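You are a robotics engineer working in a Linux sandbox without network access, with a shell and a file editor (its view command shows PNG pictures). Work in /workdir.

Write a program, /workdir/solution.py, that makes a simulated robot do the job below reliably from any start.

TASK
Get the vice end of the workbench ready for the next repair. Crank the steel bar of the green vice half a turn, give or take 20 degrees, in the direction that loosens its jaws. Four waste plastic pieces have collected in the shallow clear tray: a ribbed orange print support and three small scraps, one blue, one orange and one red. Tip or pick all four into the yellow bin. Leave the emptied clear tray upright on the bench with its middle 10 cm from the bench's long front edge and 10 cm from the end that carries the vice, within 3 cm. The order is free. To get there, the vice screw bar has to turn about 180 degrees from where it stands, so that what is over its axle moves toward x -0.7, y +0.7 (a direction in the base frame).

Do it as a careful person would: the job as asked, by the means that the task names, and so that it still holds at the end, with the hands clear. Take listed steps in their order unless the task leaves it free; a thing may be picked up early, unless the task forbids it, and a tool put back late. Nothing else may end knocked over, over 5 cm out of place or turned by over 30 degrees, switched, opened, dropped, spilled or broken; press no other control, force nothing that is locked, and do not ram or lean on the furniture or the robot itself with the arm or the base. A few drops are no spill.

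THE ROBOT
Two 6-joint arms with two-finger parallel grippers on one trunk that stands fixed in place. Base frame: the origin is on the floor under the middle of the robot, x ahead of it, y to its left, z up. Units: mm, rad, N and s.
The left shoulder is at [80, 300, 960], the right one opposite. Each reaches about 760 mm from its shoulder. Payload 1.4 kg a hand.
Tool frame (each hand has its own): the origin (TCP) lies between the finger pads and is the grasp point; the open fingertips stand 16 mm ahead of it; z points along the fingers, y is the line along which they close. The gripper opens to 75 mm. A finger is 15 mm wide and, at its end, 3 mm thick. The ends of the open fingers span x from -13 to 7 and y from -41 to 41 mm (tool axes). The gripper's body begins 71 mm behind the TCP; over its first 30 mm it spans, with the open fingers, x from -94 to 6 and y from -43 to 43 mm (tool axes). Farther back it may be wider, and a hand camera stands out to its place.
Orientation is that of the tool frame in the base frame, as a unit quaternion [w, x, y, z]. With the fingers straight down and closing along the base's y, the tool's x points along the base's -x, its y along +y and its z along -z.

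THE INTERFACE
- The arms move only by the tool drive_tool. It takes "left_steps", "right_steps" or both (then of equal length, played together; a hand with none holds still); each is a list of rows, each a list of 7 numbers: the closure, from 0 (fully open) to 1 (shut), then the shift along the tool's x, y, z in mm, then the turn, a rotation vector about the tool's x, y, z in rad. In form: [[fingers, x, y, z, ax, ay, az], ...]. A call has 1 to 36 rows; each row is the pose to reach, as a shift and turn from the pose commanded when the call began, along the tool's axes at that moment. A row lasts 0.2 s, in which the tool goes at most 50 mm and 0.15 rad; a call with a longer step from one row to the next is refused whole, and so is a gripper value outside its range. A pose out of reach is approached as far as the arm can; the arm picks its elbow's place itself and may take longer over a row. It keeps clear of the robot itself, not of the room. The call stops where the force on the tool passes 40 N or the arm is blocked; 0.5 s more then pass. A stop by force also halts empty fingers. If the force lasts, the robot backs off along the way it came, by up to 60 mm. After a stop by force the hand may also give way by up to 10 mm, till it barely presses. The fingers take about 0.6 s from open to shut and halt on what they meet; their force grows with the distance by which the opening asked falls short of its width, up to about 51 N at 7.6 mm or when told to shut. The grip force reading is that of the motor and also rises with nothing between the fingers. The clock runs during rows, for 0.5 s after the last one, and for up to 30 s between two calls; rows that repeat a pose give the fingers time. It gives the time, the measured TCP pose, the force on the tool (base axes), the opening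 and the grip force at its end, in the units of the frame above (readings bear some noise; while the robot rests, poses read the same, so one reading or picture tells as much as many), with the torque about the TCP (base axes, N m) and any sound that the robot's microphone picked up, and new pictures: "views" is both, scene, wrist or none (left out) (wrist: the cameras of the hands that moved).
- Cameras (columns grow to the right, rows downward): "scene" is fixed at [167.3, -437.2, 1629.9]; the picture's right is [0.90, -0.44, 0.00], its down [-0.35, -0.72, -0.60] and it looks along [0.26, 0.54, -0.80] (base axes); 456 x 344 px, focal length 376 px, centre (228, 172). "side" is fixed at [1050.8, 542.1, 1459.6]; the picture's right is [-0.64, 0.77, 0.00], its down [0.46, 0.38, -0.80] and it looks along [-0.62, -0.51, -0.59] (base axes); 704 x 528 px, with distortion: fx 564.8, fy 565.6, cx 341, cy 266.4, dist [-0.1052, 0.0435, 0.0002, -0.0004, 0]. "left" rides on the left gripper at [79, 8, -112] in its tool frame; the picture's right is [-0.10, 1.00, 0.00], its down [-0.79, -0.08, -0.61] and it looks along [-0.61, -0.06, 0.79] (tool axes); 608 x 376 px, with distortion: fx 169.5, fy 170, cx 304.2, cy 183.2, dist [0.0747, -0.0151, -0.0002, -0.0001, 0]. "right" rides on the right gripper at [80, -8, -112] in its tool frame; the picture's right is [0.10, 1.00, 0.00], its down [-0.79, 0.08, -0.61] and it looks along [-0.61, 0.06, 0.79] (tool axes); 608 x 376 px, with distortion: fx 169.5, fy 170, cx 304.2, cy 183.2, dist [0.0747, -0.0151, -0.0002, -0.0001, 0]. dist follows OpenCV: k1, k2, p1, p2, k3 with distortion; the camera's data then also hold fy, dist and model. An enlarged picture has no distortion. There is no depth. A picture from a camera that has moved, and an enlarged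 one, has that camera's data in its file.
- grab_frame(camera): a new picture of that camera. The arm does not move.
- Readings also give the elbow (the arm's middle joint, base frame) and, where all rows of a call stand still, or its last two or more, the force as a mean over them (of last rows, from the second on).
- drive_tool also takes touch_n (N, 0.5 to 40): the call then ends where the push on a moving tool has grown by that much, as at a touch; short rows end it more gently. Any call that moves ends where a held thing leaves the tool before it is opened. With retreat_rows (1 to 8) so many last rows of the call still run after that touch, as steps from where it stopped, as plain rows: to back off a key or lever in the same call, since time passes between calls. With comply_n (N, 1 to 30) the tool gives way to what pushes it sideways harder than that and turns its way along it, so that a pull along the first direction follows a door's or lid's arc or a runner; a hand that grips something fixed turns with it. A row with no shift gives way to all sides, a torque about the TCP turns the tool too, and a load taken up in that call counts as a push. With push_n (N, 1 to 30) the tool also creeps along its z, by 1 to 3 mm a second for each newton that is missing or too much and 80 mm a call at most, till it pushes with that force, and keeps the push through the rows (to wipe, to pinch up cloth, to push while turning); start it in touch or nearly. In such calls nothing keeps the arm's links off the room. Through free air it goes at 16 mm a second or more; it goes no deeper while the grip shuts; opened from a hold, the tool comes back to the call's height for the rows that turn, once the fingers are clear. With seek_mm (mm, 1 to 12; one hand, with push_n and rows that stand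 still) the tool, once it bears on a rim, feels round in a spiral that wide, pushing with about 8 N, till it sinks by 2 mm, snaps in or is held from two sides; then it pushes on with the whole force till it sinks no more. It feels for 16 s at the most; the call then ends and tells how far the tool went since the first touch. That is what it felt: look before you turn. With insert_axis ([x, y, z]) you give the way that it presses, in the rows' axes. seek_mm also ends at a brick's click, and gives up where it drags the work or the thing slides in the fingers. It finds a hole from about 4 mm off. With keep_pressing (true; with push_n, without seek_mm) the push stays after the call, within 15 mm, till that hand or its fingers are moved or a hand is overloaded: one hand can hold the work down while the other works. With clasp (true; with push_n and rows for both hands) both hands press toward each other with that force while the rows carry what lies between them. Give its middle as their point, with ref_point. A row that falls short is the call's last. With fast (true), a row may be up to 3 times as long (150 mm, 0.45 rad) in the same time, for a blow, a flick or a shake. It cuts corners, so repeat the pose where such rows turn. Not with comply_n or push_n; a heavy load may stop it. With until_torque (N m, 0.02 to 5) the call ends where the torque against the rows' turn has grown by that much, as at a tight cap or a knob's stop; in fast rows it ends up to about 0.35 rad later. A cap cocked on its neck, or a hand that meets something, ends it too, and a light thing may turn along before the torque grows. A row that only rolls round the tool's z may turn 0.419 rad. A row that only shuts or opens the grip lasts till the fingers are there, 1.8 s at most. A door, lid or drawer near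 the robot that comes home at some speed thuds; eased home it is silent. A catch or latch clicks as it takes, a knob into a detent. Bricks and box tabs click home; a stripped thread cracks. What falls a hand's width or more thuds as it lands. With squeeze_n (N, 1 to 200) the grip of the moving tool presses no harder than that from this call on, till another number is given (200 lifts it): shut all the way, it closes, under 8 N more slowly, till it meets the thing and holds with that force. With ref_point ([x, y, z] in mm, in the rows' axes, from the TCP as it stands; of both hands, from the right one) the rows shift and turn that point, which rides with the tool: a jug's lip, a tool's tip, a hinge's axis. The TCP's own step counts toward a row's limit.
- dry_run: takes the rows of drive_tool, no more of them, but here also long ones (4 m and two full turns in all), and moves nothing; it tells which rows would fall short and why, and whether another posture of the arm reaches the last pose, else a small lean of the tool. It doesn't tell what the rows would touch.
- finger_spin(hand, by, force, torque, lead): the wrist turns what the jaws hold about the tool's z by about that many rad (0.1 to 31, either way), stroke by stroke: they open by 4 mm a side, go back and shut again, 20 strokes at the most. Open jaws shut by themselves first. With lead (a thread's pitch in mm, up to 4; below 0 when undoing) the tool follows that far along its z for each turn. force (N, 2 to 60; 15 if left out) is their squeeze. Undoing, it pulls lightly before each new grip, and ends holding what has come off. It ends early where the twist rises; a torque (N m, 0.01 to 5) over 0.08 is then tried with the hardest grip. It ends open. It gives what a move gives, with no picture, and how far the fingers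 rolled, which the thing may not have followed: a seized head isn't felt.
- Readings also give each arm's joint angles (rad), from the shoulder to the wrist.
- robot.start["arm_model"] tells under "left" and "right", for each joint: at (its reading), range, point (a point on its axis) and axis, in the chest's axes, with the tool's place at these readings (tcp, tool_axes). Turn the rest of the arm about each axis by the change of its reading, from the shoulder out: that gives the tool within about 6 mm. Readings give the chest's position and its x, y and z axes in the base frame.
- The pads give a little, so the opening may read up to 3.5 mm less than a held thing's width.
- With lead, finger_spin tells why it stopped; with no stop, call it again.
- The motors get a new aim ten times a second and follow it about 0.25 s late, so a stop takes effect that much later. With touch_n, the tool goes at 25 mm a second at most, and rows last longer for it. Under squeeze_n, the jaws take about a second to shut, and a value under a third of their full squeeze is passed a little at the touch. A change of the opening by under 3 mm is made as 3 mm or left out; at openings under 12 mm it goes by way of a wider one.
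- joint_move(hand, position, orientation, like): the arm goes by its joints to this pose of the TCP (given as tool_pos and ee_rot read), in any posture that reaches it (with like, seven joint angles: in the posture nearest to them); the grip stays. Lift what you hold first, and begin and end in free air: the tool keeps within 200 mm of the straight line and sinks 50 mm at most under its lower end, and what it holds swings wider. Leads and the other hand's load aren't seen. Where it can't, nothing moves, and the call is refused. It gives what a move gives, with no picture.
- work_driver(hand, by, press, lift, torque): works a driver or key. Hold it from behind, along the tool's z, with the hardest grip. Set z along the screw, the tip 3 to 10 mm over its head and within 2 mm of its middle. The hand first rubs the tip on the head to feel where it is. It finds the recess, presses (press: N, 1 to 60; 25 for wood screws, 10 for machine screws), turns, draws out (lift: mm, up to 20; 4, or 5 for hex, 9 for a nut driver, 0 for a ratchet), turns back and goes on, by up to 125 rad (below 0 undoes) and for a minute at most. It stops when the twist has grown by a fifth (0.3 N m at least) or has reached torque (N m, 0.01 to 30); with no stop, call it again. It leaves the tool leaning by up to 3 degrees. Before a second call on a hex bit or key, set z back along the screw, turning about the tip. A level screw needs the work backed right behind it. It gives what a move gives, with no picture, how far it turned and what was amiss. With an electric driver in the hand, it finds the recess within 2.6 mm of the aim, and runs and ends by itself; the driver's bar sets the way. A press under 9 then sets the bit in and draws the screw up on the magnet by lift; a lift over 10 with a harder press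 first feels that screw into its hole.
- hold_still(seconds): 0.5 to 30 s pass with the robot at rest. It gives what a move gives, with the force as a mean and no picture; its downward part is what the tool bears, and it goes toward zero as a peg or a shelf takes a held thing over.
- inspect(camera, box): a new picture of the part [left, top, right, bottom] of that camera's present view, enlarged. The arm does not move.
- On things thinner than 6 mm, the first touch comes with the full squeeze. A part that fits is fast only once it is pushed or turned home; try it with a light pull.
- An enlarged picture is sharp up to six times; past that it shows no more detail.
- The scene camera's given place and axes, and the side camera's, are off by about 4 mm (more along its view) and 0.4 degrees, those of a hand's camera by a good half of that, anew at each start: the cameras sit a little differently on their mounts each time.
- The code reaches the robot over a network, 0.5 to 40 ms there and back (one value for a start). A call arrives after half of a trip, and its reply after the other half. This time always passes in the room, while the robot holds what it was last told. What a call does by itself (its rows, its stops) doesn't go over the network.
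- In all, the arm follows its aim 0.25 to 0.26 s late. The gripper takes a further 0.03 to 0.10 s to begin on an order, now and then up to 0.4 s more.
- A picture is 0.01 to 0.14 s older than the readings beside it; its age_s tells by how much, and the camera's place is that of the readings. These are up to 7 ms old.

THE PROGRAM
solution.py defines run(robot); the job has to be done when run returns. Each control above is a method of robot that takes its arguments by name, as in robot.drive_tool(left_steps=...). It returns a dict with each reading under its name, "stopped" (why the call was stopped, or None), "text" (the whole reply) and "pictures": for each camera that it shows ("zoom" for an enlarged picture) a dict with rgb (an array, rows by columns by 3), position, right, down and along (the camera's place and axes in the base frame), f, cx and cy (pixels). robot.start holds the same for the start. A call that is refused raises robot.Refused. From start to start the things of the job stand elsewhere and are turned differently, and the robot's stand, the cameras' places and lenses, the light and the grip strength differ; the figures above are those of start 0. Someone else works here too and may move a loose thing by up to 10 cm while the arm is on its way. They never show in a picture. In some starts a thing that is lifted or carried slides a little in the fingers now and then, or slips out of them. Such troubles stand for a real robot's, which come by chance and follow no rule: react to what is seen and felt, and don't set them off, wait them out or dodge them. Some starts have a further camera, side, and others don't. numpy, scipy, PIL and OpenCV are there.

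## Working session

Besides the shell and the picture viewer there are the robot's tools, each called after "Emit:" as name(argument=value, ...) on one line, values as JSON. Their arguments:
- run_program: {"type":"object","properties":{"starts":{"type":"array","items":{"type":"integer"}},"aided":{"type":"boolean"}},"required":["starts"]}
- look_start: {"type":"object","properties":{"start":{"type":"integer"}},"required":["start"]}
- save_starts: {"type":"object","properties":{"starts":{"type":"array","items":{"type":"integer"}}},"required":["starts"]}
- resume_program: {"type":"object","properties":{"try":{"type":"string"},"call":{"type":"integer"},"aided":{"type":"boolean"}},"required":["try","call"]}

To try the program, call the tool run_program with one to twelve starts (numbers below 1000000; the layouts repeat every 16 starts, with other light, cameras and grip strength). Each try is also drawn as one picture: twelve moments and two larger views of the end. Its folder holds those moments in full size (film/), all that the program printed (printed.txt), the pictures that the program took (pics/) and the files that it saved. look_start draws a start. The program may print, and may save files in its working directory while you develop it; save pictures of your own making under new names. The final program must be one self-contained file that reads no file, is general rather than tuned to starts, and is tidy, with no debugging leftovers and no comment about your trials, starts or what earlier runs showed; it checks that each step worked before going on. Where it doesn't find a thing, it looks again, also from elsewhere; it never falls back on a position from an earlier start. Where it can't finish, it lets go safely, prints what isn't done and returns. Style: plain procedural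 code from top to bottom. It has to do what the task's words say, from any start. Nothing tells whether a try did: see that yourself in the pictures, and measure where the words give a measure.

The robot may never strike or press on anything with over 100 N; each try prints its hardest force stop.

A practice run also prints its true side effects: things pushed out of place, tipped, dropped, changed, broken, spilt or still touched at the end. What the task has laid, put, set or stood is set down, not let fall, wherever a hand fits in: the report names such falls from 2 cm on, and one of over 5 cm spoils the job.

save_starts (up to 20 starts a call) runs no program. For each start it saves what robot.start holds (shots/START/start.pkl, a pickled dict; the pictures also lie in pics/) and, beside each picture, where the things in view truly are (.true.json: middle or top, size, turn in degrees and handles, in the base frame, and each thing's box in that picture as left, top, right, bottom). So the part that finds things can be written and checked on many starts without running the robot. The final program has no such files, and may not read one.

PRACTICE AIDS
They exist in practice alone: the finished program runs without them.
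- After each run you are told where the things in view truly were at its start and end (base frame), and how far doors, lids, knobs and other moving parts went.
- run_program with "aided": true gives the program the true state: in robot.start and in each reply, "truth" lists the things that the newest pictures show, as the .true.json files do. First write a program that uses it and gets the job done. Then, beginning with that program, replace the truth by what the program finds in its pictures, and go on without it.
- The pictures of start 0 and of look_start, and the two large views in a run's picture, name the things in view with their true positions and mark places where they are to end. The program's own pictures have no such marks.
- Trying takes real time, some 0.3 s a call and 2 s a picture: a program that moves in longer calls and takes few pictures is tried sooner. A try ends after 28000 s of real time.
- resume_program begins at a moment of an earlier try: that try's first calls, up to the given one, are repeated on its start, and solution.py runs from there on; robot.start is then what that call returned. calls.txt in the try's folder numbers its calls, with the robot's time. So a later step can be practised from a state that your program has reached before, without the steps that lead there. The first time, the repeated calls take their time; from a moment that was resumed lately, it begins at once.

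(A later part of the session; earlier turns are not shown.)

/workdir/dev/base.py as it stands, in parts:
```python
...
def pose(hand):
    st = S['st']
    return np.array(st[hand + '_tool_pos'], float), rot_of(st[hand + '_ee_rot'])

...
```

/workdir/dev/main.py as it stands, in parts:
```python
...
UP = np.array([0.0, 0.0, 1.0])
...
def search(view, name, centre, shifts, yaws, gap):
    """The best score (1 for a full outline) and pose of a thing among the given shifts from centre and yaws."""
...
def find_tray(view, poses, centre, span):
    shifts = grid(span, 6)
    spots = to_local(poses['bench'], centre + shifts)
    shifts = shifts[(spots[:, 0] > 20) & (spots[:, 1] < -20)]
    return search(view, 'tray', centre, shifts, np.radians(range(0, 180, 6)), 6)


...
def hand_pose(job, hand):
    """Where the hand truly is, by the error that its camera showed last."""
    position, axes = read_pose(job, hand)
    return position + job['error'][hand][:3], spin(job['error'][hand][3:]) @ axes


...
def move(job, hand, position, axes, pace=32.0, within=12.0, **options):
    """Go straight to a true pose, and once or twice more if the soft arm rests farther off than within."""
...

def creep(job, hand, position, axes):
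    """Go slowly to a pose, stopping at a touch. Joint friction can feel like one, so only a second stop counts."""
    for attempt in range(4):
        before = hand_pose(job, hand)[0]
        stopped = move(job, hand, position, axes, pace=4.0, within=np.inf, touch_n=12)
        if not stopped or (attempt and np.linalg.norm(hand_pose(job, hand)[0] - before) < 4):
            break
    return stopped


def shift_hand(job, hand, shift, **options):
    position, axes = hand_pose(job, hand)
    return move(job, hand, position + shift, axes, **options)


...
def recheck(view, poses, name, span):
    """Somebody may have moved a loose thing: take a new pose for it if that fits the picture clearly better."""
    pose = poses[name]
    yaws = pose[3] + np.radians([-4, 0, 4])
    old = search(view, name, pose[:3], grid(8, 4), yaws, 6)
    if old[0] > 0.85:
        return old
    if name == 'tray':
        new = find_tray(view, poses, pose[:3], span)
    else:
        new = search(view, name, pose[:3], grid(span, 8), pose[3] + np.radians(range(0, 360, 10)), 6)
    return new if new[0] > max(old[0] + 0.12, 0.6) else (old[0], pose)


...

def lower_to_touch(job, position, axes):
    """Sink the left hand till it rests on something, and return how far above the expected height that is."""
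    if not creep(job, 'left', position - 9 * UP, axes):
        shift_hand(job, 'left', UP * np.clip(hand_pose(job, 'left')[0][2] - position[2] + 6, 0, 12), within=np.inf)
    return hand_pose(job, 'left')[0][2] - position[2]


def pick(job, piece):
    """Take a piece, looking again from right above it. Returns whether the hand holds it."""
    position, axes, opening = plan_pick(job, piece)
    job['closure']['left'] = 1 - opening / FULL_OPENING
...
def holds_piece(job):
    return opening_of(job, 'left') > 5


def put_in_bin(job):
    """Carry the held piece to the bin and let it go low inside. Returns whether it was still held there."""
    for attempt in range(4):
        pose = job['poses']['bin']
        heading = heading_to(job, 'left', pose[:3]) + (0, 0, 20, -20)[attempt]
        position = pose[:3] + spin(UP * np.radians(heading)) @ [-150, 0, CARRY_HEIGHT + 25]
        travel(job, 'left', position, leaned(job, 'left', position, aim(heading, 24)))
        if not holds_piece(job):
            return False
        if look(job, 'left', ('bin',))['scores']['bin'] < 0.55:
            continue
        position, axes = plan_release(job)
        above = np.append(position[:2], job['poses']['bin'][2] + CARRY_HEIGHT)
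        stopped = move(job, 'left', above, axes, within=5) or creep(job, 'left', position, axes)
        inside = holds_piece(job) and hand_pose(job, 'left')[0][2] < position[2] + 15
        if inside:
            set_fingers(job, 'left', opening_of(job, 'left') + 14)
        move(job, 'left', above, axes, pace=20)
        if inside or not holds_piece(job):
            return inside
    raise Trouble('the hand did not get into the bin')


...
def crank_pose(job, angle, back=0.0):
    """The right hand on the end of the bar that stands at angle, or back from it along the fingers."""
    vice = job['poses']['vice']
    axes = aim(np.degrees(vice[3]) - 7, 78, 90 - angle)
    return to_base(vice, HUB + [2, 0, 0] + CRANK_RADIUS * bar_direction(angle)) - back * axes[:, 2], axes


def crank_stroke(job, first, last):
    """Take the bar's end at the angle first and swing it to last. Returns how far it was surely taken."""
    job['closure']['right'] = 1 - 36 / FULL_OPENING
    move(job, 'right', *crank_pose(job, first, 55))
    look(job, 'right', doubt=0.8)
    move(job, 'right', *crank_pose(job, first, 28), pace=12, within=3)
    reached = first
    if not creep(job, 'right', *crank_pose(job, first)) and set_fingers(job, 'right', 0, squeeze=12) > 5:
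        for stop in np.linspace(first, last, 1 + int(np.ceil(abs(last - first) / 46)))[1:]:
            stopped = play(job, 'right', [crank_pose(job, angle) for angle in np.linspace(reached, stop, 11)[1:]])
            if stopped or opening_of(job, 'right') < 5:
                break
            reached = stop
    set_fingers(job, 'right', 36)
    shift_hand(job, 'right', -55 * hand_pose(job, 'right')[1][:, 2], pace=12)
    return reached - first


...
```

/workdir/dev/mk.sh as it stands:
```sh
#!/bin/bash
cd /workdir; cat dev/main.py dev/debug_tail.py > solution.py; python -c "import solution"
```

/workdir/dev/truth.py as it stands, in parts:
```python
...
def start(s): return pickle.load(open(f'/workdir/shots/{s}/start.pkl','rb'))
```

View /workdir/runs/008_start33/film.png

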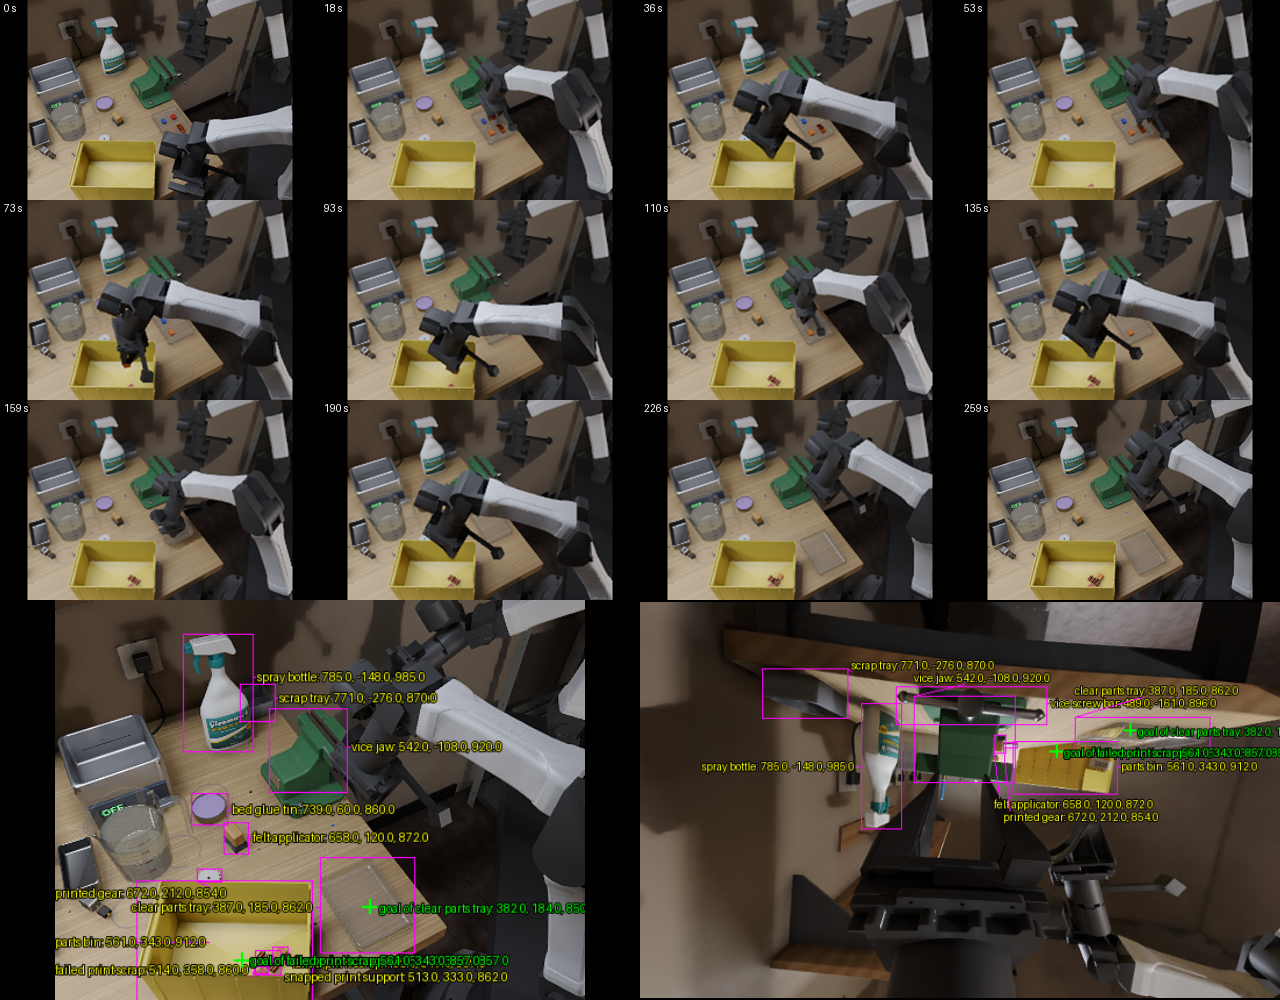

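```bash
cd /workdir && cut -c1-190 runs/008_start34/notes.txt | awk 'NR>95' | grep -v "^plan_release" | head -130
```

```text
  121.8 l 4 [ 450.  -14. 1026.] err [ 1.3 -0.4 -7.1] 0.7 F [-5.2, 3.4, -4.8] op 17.6   
  124.5 l 10 [ 477.  281. 1051.] err [-0.9 -0.9  8.2] 0.7 F [-5.1, -0.1, -3.7] op 17.6   
LOOK 13 left [0.7 4.  2.6 0.3 2.1 1.3] {'bin': 0.99} {'bench': 0.92, 'vice': 0.84, 'bin': 0.95} bin [627.7 275.1 847.8  33. ] tray [486.6 -27.8 847.8 140.8] 0.1s
  132.1 l 6 [ 628.  275. 1026.] err [-1.1  0.5  2.5] 0.4 F [-6.1, 0.7, -3.5] op 17.6   
  133.3 l 23 [628. 275. 938.] err [-0.1  0.  77.5] 0.7 F [0.8, 0.1, 0.3] op 17.6 {'touch_n': 12} stopped in row 3 (left hand): the force on the tool changed by as much as was asked; the c 
  134.2 l 20 [628. 275. 938.] err [-0.2  0.4 73.5] 0.9 F [-1.5, -0.5, -1.4] op 17.6 {'touch_n': 12} stopped in row 2 (left hand): the force on the tool changed by as much as was asked; the c
  135.1 l 19 [628. 275. 938.] err [ 0.4  0.3 69.4] 1.0 F [5.7, -0.3, 2.8] op 17.6 {'touch_n': 12} stopped in row 2 (left hand): the force on the tool changed by as much as was asked; the c 
  139.4 l 18 [628. 275. 938.] err [ 0.9  0.7 -1.5] 0.4 F [6.4, -0.1, 1.1] op 17.6 {'touch_n': 12}  
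  141.4 l 1 [629. 276. 936.] err [-0.1 -1.1 -0.5] 0.2 F [1.0, -0.3, 0.7] op 31.6 {'squeeze_n': 15}  
  143.2 l 5 [ 628.  275. 1026.] err [-1.3  0.4  9.7] 1.6 F [-7.3, 0.8, -3.1] op 31.6   
put_in_bin -> True 5.7s
  146.2 l 11 [ 439.    9. 1026.] err [-1.1  2.1 -1.8] 0.6 F [-8.8, 7.7, -6.7] op 31.6   
LOOK 14 left [-0.6  6.5  0.3  1.1  1.4  1.5] {'bin': 0.31, 'tray': 0.99} {'bench': 0.98, 'vice': 0.71, 'bin': 0.91, 'tray': 0.91} bin [627.5 273.6 847.8  33. ] tray [488.1 -23.2 847.8 135.9]
  pieces o[482.  14.][16. 18.] b[526. -28.][13. 16.]
plan_pick [477.2  18.3 868.5] pitch 20 y [0.7 0.7 0. ] (np.float64(36.213436126708984),) 0.1s
  148.3 l 2 [ 477.   18. 1026.] err [ 0.  -0.7 -6.1] 1.2 F [-2.1, 2.2, -2.4] op 36.7   
  149.9 l 4 [477.  18. 914.] err [-0.7 -2.4 11. ] 1.6 F [-1.5, 1.6, 2.3] op 36.7   
LOOK 15 left [-1.4  6.2 -1.2  1.5  1.7  0.7] {'tray': 0.99} {'bench': 0.82, 'vice': 0.6, 'bin': 0.0, 'tray': 0.81} bin [627.5 273.6 847.8  33. ] tray [488.1 -20.6 847.8 136.8] 0.1s
  pieces o[483.  14.][17. 20.] b[526. -28.][13. 17.]
plan_pick [478.7  17.9 868.5] pitch 20 y [0.7 0.7 0. ] (np.float64(36.50312614440918),) 0.1s
  151.7 l 4 [479.  18. 909.] err [-0.3  0.9 -3.1] 0.5 F [-2.8, 2.3, -0.4] op 36.7   
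  154.8 l 12 [479.  18. 860.] err [ 2.2 -0.3 11.8] 0.5 F [4.2, -3.5, 6.0] op 36.7 {'touch_n': 12}  
  155.7 l 1 [481.  18. 880.] err [ 0.   0.1 -8.3] 0.1 F [2.4, -1.9, 2.0] op 36.7   
lower_to_touch -> 3.280332779633568 0.0s
  158.1 l 1 [481.  18. 872.] err [-0.1 -0.3  0.1] 0.4 F [1.2, -0.5, 1.8] op 15.5 {'squeeze_n': 15}  
  159.6 l 4 [481.  17. 917.] err [-0.2  0.3 -6.1] 0.5 F [-3.5, 2.4, -1.4] op 15.5   
pick -> True 0.3s
  161.2 l 4 [ 481.   18. 1026.] err [2.1 0.2 1.9] 0.4 F [-3.8, 3.5, -2.7] op 15.5   
  163.7 l 9 [ 478.  281. 1051.] err [ 0.5 -3.2 -6.6] 1.2 F [-0.6, 0.4, -1.6] op 15.5   
LOOK 16 left [0.1 3.9 2.2 0.4 2.2 1.2] {'bin': 0.98} {'bench': 0.94, 'vice': 0.85, 'bin': 0.96} bin [627.5 275.1 847.8  33.1] tray [488.1 -20.6 847.8 136.8] 0.1s
  170.8 l 6 [ 627.  275. 1026.] err [-4.5  0.1 10.1] 1.2 F [5.6, -0.2, 4.0] op 15.5   
  171.7 l 1 [ 627.  275. 1026.] err [0.9 0.9 0.8] 0.3 F [-6.0, -0.7, -2.7] op 15.5   
  172.8 l 23 [627. 275. 938.] err [ 1.5  0.9 80.5] 0.8 F [-6.7, 0.4, -2.7] op 15.5 {'touch_n': 12} stopped in row 3 (left hand): the force on the tool changed by as much as was asked; the c 
  173.7 l 21 [627. 275. 938.] err [ 1.8  1.9 72.5] 1.3 F [-1.6, 0.0, -1.9] op 15.5 {'touch_n': 12} stopped in row 2 (left hand): the force on the tool changed by as much as was asked; the c 
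  174.7 l 19 [627. 275. 938.] err [ 2.5  2.2 68.7] 1.3 F [6.0, 0.2, 2.9] op 15.5 {'touch_n': 12} stopped in row 2 (left hand): the force on the tool changed by as much as was asked; the c 
  175.6 l 1 [ 627.  275. 1026.] err [-1.1  1.7 -2.6] 0.2 F [-5.7, 0.6, -3.4] op 15.5   
  177.6 l 6 [ 478.  282. 1051.] err [3.2 1.  2.4] 1.1 F [3.9, 0.1, 2.9] op 15.5   
LOOK 17 left [0.5 5.1 2.6 0.3 2.3 1.5] {'bin': 0.98} {'bench': 0.97, 'vice': 0.88, 'bin': 0.94} bin [627.8 275.2 847.8  32.9] tray [488.1 -20.6 847.8 136.8] 0.1s
  184.8 l 5 [ 628.  275. 1026.] err [-6.6 -2.2  4.9] 1.1 F [-9.3, 0.9, -3.7] op 15.5   
  185.8 l 1 [ 628.  275. 1026.] err [ 1.6  0.8 -0.2] 0.2 F [-6.6, -0.1, -2.0] op 15.5   
  186.9 l 22 [628. 275. 938.] err [ 2.5  0.2 80.1] 0.8 F [-2.5, -0.9, -1.0] op 15.5 {'touch_n': 12} stopped in row 3 (left hand): the force on the tool changed by as much as was asked; the c
  187.8 l 21 [628. 275. 938.] err [ 2.2  0.5 68.9] 1.8 F [-0.1, -1.0, -1.9] op 15.5 {'touch_n': 12} stopped in row 2 (left hand): the force on the tool changed by as much as was asked; the c
  188.8 l 18 [628. 275. 938.] err [ 3.   0.5 65.1] 1.3 F [6.9, 0.2, 4.0] op 15.5 {'touch_n': 12} stopped in row 2 (left hand): the force on the tool changed by as much as was asked; the c 
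  189.9 l 2 [ 628.  275. 1026.] err [-1.3  0.  -5.1] 0.3 F [2.9, -1.2, -0.4] op 15.5   
  191.6 l 5 [ 485.  230. 1051.] err [ 3.4 -0.   2.9] 1.0 F [4.4, -0.2, 2.0] op 15.5   
LOOK 18 left [ 1.1  6.5  2.8 -0.7  2.2  1.5] {'bin': 1.0} {'bench': 0.75, 'vice': 0.0, 'bin': 0.87} bin [627.1 274.6 847.8  33.4] tray [488.1 -20.6 847.8 136.8] 0.1s
  198.9 l 5 [ 627.  275. 1026.] err [-7.7 -0.9  5.4] 0.8 F [-6.6, 0.0, -2.8] op 15.5   
  199.8 l 1 [ 627.  275. 1026.] err [ 4.5 -0.6  2.4] 0.5 F [-5.9, 0.3, -3.3] op 15.5   
  200.7 l 1 [ 627.  275. 1026.] err [ -0.7   1.1 -13.9] 1.8 F [3.2, -0.5, 0.3] op 15.5   
  201.7 l 19 [627. 275. 938.] err [-0.2  1.1 66.4] 2.1 F [-1.6, -0.6, -2.0] op 15.5 {'touch_n': 12} stopped in row 2 (left hand): the force on the tool changed by as much as was asked; the c
  202.6 l 17 [627. 275. 938.] err [-1.  -0.  65.7] 1.8 F [-3.6, -0.1, -2.0] op 15.5 {'touch_n': 12} stopped in row 2 (left hand): the force on the tool changed by as much as was asked; the c
  203.7 l 2 [ 627.  275. 1026.] err [ 0.9 -1.1  0.1] 0.2 F [2.4, 0.2, -0.8] op 15.5   
  206.1 l 8 [ 489.  332. 1051.] err [ 4.   1.3 -1.8] 0.4 F [5.1, -0.6, 2.0] op 15.5   
LOOK 19 left [ 1.6  5.4 -0.8  0.2  2.2  1.1] {'bin': 1.0} {'bench': 0.9, 'vice': 0.76, 'bin': 0.83} bin [628.1 274.2 847.8  33.1] tray [488.1 -20.6 847.8 136.8] 0.1s
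  213.6 l 8 [ 628.  274. 1026.] err [-3.5  2.   9. ] 0.8 F [3.4, 1.0, 2.3] op 15.5   
  214.5 l 1 [ 628.  274. 1026.] err [-0.7  0.  -2.8] 0.3 F [7.8, 0.1, 3.8] op 15.5   
  215.7 l 22 [628. 274. 938.] err [-0.4 -0.8 64.9] 1.6 F [11.1, 0.8, 3.5] op 15.5 {'touch_n': 12} stopped in row 3 (left hand): the force on the tool changed by as much as was asked; the c 
  219.8 l 17 [628. 274. 938.] err [ 0.1 -0.1 -4.2] 0.5 F [6.3, 0.2, 1.1] op 15.5 {'touch_n': 12}  
  221.0 l 1 [628. 274. 934.] err [0. 0. 0.] 0.0 F [1.7, 0.0, -0.2] op 29.5 {'squeeze_n': 15}  
  222.7 l 5 [ 628.  274. 1026.] err [-0.8 -0.1 11.1] 1.6 F [-7.0, 0.5, -3.5] op 29.5   
put_in_bin -> True 21.3s
  225.8 l 11 [ 440.   15. 1026.] err [-2.3  0.3 -3.7] 0.6 F [-6.2, 4.9, -4.6] op 29.5   
LOOK 20 left [ 0.1  6.1 -0.7  1.   1.3  1.4] {'bin': 0.33, 'tray': 0.97} {'bench': 0.98, 'vice': 0.76, 'bin': 0.92, 'tray': 0.83} bin [627.1 273.3 847.8  32.9] tray [492.1 -21.3 847.8 135. ]
  pieces b[527. -26.][13. 17.]
plan_pick [522.1 -20.8 868.3] pitch 28 y [0.7 0.7 0. ] (np.float64(32.78744983673096),) 0.1s
  228.3 l 4 [ 522.  -21. 1026.] err [-2.8 -0.6  5.6] 0.6 F [-2.7, 2.7, 0.4] op 32.5   
  229.9 l 4 [522. -21. 913.] err [ 0.8 -1.7 -0.3] 0.5 F [1.3, -1.8, 1.4] op 32.5   
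LOOK 21 left [-1.7  5.7 -2.3  1.6  1.6  0.6] {'tray': 1.0} {'bench': 0.57, 'vice': 0.57, 'bin': 0.0, 'tray': 0.75} bin [627.1 273.3 847.8  32.9] tray [495.5 -20.6 847.8 134.5] 0.1s
  pieces b[531. -27.][14. 19.]
plan_pick [526.  -21.6 868.3] pitch 28 y [0.7 0.7 0. ] (np.float64(33.7470006942749),) 0.1s
  231.2 l 2 [526. -22. 908.] err [0.4 0.1 0.6] 0.2 F [-4.7, 3.1, -1.0] op 32.5   
  234.4 l 13 [526. -22. 859.] err [ 1.1 -1.5 12.6] 0.3 F [-5.8, 4.1, -2.2] op 32.5 {'touch_n': 12} stopped in row 13 (left hand): the force on the tool changed by as much as was asked; the  
  235.8 l 4 [526. -22. 859.] err [ 0.7 -1.  12.6] 0.2 F [0.0, 0.0, 0.4] op 32.5 {'touch_n': 12} stopped in row 4 (left hand): the force on the tool changed by as much as was asked; the c 
lower_to_touch -> 3.5856405659711754 0.0s
  238.1 l 1 [527. -23. 872.] err [0.5 0.6 0.3] 0.5 F [2.3, -2.0, 1.3] op 13.4 {'squeeze_n': 15}  
  239.6 l 4 [527. -22. 917.] err [ 1.3 -0.6  5.4] 0.9 F [-6.5, 5.1, -1.3] op 13.4   
pick -> True 0.3s
  241.2 l 4 [ 528.  -23. 1026.] err [  1.    1.8 -17. ] 2.3 F [-2.6, 1.1, -3.6] op 13.4   
  242.1 l 1 [ 528.  -23. 1026.] err [0.5 0.6 3.7] 0.4 F [6.1, -4.9, 2.2] op 13.4   
  244.9 l 10 [ 477.  280. 1051.] err [-1.  -2.4 -5.3] 0.8 F [1.3, 0.6, -0.1] op 13.4   
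LOOK 22 left [0.  2.9 1.9 0.4 2.2 1.2] {'bin': 0.98} {'bench': 0.94, 'vice': 0.87, 'bin': 0.96} bin [627.5 275.  847.8  33. ] tray [495.5 -20.6 847.8 134.5] 0.1s
  252.1 l 5 [ 628.  275. 1026.] err [ 0.2  0.1 13.3] 1.2 F [5.7, -0.2, 1.8] op 13.4   
  253.1 l 1 [ 628.  275. 1026.] err [-0.3  1.  -6.6] 1.2 F [5.2, -0.1, 1.7] op 13.4   
  254.0 l 1 [ 628.  275. 1026.] err [-1.2  0.6 -6.7] 0.7 F [-0.4, -0.4, -2.1] op 13.4   
  255.0 l 21 [628. 275. 938.] err [-0.2 -0.4 78.1] 0.2 F [7.5, -0.1, 2.7] op 13.4 {'touch_n': 12} stopped in row 2 (left hand): the force on the tool changed by as much as was asked; the c 
  255.9 l 20 [628. 275. 938.] err [ 0.8 -0.2 75.7] 0.4 F [5.4, -0.2, 2.2] op 13.4 {'touch_n': 12} stopped in row 2 (left hand): the force on the tool changed by as much as was asked; the c 
  256.8 l 1 [ 628.  275. 1026.] err [-1.7 -0.1  5.3] 1.2 F [-7.7, -0.2, -3.2] op 13.4   
  258.8 l 6 [ 478.  282. 1051.] err [ 4.3  1.7 -4.3] 0.9 F [7.0, 0.6, 4.1] op 13.4   
LOOK 23 left [0.1 4.7 2.5 0.3 2.2 1.5] {'bin': 0.98} {'bench': 0.95, 'vice': 0.83, 'bin': 0.94} bin [627.3 274.8 847.8  33. ] tray [495.5 -20.6 847.8 134.5] 0.1s
  265.9 l 6 [ 627.  275. 1026.] err [-7.2 -3.4  7.5] 1.3 F [-7.5, 0.4, -3.0] op 13.4   
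  266.8 l 1 [ 627.  275. 1026.] err [ 1.6 -0.   1.1] 0.4 F [-8.6, -0.6, -3.8] op 13.4   
  267.9 l 23 [627. 275. 938.] err [ 2.1 -0.3 80.1] 0.6 F [-0.7, 0.3, -1.2] op 13.4 {'touch_n': 12} stopped in row 3 (left hand): the force on the tool changed by as much as was asked; the c 
  268.9 l 21 [627. 275. 938.] err [ 2.7 -0.1 70.4] 1.3 F [-0.8, -0.6, -1.5] op 13.4 {'touch_n': 12} stopped in row 3 (left hand): the force on the tool changed by as much as was asked; the c
  269.9 l 18 [627. 275. 938.] err [ 3.6 -0.1 69.5] 1.0 F [13.1, -1.4, 5.1] op 13.4 {'touch_n': 12} stopped in row 2 (left hand): the force on the tool changed by as much as was asked; the c 
  270.9 l 1 [ 627.  275. 1026.] err [ 0.5  0.2 -2.6] 0.3 F [-2.1, 0.1, -1.9] op 13.4   
  272.6 l 5 [ 484.  230. 1051.] err [ 0.9  1.5 -1.6] 0.4 F [1.2, 0.6, -0.9] op 13.4   
LOOK 24 left [ 0.4  6.4  2.1 -0.8  2.1  1.5] {'bin': 1.0} {'bench': 0.85, 'vice': 0.0, 'bin': 0.88} bin [626.4 274.6 847.8  33.6] tray [495.5 -20.6 847.8 134.5] 0.1s
  279.5 l 5 [ 626.  275. 1026.] err [-1.8  0.2 10.2] 1.1 F [-0.7, -1.1, -0.1] op 13.4   
  280.4 l 1 [ 626.  275. 1026.] err [-0.7 -0.2 -1.9] 0.4 F [2.1, -0.1, 1.7] op 13.4   
  281.5 l 22 [626. 275. 938.] err [-1.  -0.4 61.9] 2.3 F [-0.4, -0.4, -1.1] op 13.4 {'touch_n': 12} stopped in row 3 (left hand): the force on the tool changed by as much as was asked; the c
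  282.4 l 16 [626. 275. 938.] err [-0.8 -0.9 63.8] 1.9 F [-4.8, 0.3, -1.9] op 13.4 {'touch_n': 12} stopped in row 2 (left hand): the force on the tool changed by as much as was asked; the c 
  283.5 l 2 [ 626.  275. 1026.] err [-0.4 -0.3 -1.7] 0.1 F [5.5, -0.1, 1.8] op 13.4   
  285.9 l 8 [ 488.  332. 1051.] err [ 3.4 -0.7 -3.4] 0.4 F [4.8, 0.5, 2.9] op 13.4   
LOOK 25 left [ 1.3  5.  -0.6  0.2  2.2  1.1] {'bin': 1.0} {'bench': 0.91, 'vice': 0.75, 'bin': 0.85} bin [628.1 274.  847.8  33.1] tray [495.5 -20.6 847.8 134.5] 0.1s
  293.3 l 8 [ 628.  274. 1026.] err [-4.3  2.4  9.4] 0.9 F [4.1, 1.1, 3.2] op 13.4   
  294.2 l 1 [ 628.  274. 1026.] err [ 1.1 -0.3 -0.1] 0.2 F [3.4, 0.7, 2.7] op 13.4   
  295.2 l 22 [628. 274. 938.] err [ 1.1  0.5 75.2] 1.2 F [-5.4, 0.1, -4.3] op 13.4 {'touch_n': 12} stopped in row 3 (left hand): the force on the tool changed by as much as was asked; the c 
  296.2 l 19 [628. 274. 938.] err [ 0.4 -0.3 64.9] 1.7 F [0.5, -0.4, -1.8] op 13.4 {'touch_n': 12} stopped in row 2 (left hand): the force on the tool changed by as much as was asked; the c 
  297.1 l 17 [628. 274. 938.] err [ 2.4 -0.3 63.2] 1.2 F [6.3, -1.2, 2.9] op 13.4 {'touch_n': 12} stopped in row 2 (left hand): the force on the tool changed by as much as was asked; the c 
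  298.2 l 2 [ 628.  274. 1026.] err [-1.1 -0.2  0.1] 0.8 F [-2.2, 0.4, -0.5] op 13.4   
  301.1 l 10 [ 447.   15. 1026.] err [ 0.5 -2.4  2.6] 0.5 F [6.8, -5.7, 3.6] op 13.4   
LOOK 26 left [-0.8  6.4  0.7  0.5  1.2  1.5] {'bin': 0.32, 'tray': 0.97} {'bench': 0.98, 'vice': 0.7, 'bin': 0.93, 'tray': 0.81} bin [626.7 273.2 847.8  32.9] tray [493.1 -21.2 847.8 134.9] 
  pieces
plan_tray_goal -> [415.   77.1 847.8   2.4] 0.2s
plan_tray_grip [451.2 -54.2 868.5] pitch 20 y [0.7 0.7 0. ] () 0.1s
  303.6 l 3 [ 451.  -54. 1026.] err [-0.   4.3  2.5] 0.7 F [-2.2, 3.4, -1.4] op 34.4   
  305.1 l 4 [451. -54. 924.] err [ 1.7 -2.1  1. ] 0.4 F [5.9, -5.6, 2.1] op 34.4   
LOOK 27 left [-0.2  7.2  0.2  0.9  1.1  1.6] {'tray': 1.0} {'bench': 0.72, 'vice': 0.57, 'bin': 0.0, 'tray': 0.86} bin [626.7 273.2 847.8  32.9] tray [495.5 -20.7 847.8 135. ] 0.1s
  306.4 l 2 [454. -54. 919.] err [ -2.8   0.9 -14.6] 1.8 F [6.0, -5.7, 0.8] op 34.4   
  307.9 l 4 [454. -54. 919.] err [-0.3 -0.7  4.6] 0.8 F [6.4, -6.2, 2.4] op 34.4   
  309.0 l 2 [454. -54. 919.] err [-1.1 -0.4  2.6] 0.4 F [-2.5, 2.5, -2.1] op 34.4   
  310.1 l 16 [454. -54. 860.] err [-0.6 -0.8 60.2] 0.5 F [0.8, -1.3, 0.1] op 34.4 {'touch_n': 12} stopped in row 3 (left hand): the force on the tool changed by as much as was asked; the c 
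  311.2 l 16 [454. -54. 860.] err [-1.5 -0.2 52. ] 0.2 F [-0.1, 0.0, -1.6] op 34.4 {'touch_n': 12} stopped in row 2 (left hand): the force on the tool changed by as much as was asked; the c 
  312.2 l 14 [454. -54. 860.] err [-1.1 -0.2 49.4] 0.2 F [-2.7, 1.2, -0.7] op 34.4 {'touch_n': 12} stopped in row 2 (left hand): the force on the tool changed by as much as was asked; the c 
lower_to_touch -> 40.408573493065546 0.0s
  313.3 l 2 [452. -54. 944.] err [ 2.8 -1.6  9.7] 2.3 F [-2.2, 0.5, 0.4] op 34.4   
  314.7 l 3 [ 455.  -56. 1026.] err [  0.2   0.9 -10.3] 1.9 F [3.8, -3.7, 3.2] op 34.4   
  316.0 l 3 [ 447.   15. 1026.] err [-0.7 -2.9 -4.5] 0.9 F [2.3, -3.0, 1.2] op 34.4   
LOOK 28 left [-1.   4.7 -2.1  0.9  1.6  1.1] {'bin': 0.23, 'tray': 1.0} {'bench': 0.98, 'vice': 0.72, 'bin': 0.98, 'tray': 0.84} bin [626.2 273.3 847.8  32.8] tray [493.  -21.2 847.8 134.9] 
  pieces o[707.   7.][24. 35.]OUT0.45 b[449.   2.][19. 12.]
```

View /workdir/runs/008_start34/film.png

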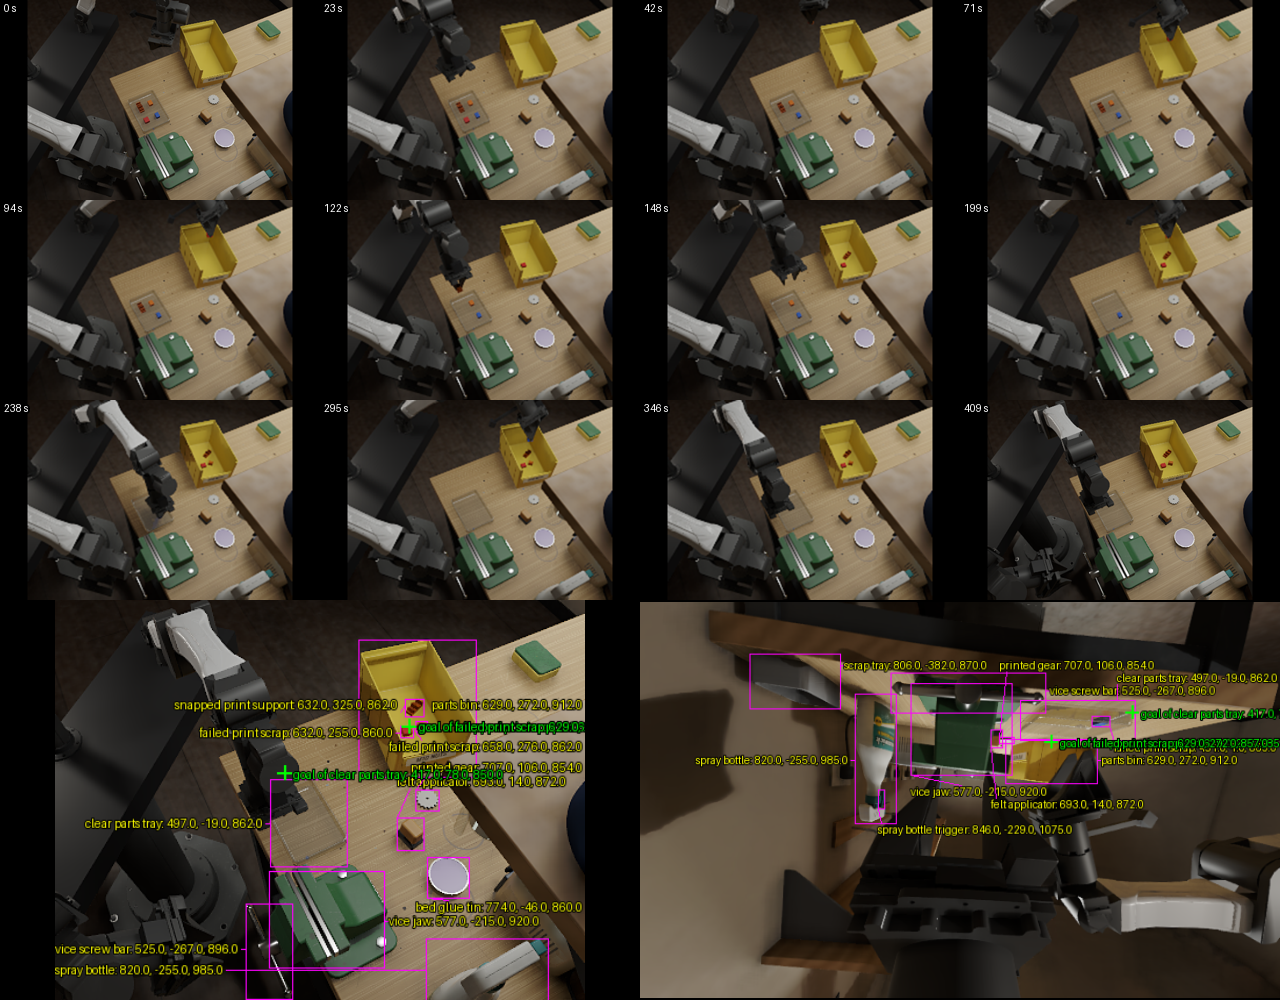

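```bash
cd /workdir && python - <<'EOF'
import re
s=open('dev/main.py').read()
def rep(a,b,c=1):
    global s
    assert s.count(a)>=1,a
    s=s.replace(a,b,c)
def fn(name,new):
    global s
    m=re.search(r'^def %s\(.*?(?=^\n\n|\Z)'%name,s,re.S|re.M); assert m,name
    s=s[:m.start()]+new.strip('\n')+'\n'+s[m.end():]
fn('creep','''
def creep(job, hand, position, axes):
    """Go slowly to a pose and return how far short of it the hand rests: the soft arm trails where it meets something."""
    move(job, hand, position, axes, pace=4.0, within=np.inf)
    return np.linalg.norm(hand_pose(job, hand)[0] - position)
''')
fn('lower_to_touch','''
def lower_to_touch(job, position, axes):
    """Sink the left hand till it rests lightly on something, and return how far above the expected height that is."""
    pressed = creep(job, 'left', position - 9 * UP, axes)
    if pressed > 14:
        shift_hand(job, 'left', -7 * UP, pace=4, within=np.inf)
        pressed = hand_pose(job, 'left')[0][2] - position[2] + 9
    shift_hand(job, 'left', UP * np.clip(pressed - 3, 0, 12), within=np.inf)
    return hand_pose(job, 'left')[0][2] - position[2]
''')
rep("""        stopped = move(job, 'left', above, axes, within=5) or creep(job, 'left', position, axes)
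        inside = holds_piece(job) and hand_pose(job, 'left')[0][2] < position[2] + 15
""","""        inside = not move(job, 'left', above, axes, within=8) and creep(job, 'left', position, axes) < 25 and holds_piece(job)
""")
rep("if not creep(job, 'right', *crank_pose(job, first)) and","if creep(job, 'right', *crank_pose(job, first)) < 14 and")
rep("""        new = find_tray(view, poses, pose[:3], span)
""","""        new = find_tray(view, poses, pose[:3], span)
        new[1][3] = pose[3] + (new[1][3] - pose[3] + np.pi / 2) % np.pi - np.pi / 2
""")
open('dev/main.py','w').write(s)
open('dev/ed.py','w').write('''import re
s=open('/workdir/dev/main.py').read()
def rep(a,b,c=1):
    global s
    assert s.count(a)>=1,a
    s=s.replace(a,b,c)
def fn(name,new):
    global s
    m=re.search(r'^def %s\\(.*?(?=^\\n\\n|\\Z)'%name,s,re.S|re.M); assert m,name
    s=s[:m.start()]+new.strip('\\n')+'\\n'+s[m.end():]
def save():
    open('/workdir/dev/main.py','w').write(s)
''')
EOF
bash dev/mk.sh; grep -n "def creep" -A8 dev/main.py; grep -n "def lower_to_touch" -A14 dev/main.py
```

```text
494:def creep(job, hand, position, axes):
495-    """Go slowly to a pose and return how far short of it the hand rests: the soft arm trails where it meets something."""
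496-    move(job, hand, position, axes, pace=4.0, within=np.inf)
497-    return np.linalg.norm(hand_pose(job, hand)[0] - position)
498-
499-
500-def shift_hand(job, hand, shift, **options):
501-    position, axes = hand_pose(job, hand)
502-    return move(job, hand, position + shift, axes, **options)
646:def lower_to_touch(job, position, axes):
647-    """Sink the left hand till it rests lightly on something, and return how far above the expected height that is."""
648-    pressed = creep(job, 'left', position - 9 * UP, axes)
649-    if pressed > 14:
650-        shift_hand(job, 'left', -7 * UP, pace=4, within=np.inf)
651-        pressed = hand_pose(job, 'left')[0][2] - position[2] + 9
652-    shift_hand(job, 'left', UP * np.clip(pressed - 3, 0, 12), within=np.inf)
653-    return hand_pose(job, 'left')[0][2] - position[2]
654-
655-
656-def pick(job, piece):
657-    """Take a piece, looking again from right above it. Returns whether the hand holds it."""
658-    position, axes, opening = plan_pick(job, piece)
659-    job['closure']['left'] = 1 - opening / FULL_OPENING
660-    if travel(job, 'left', position + HOVER * UP, axes):
```

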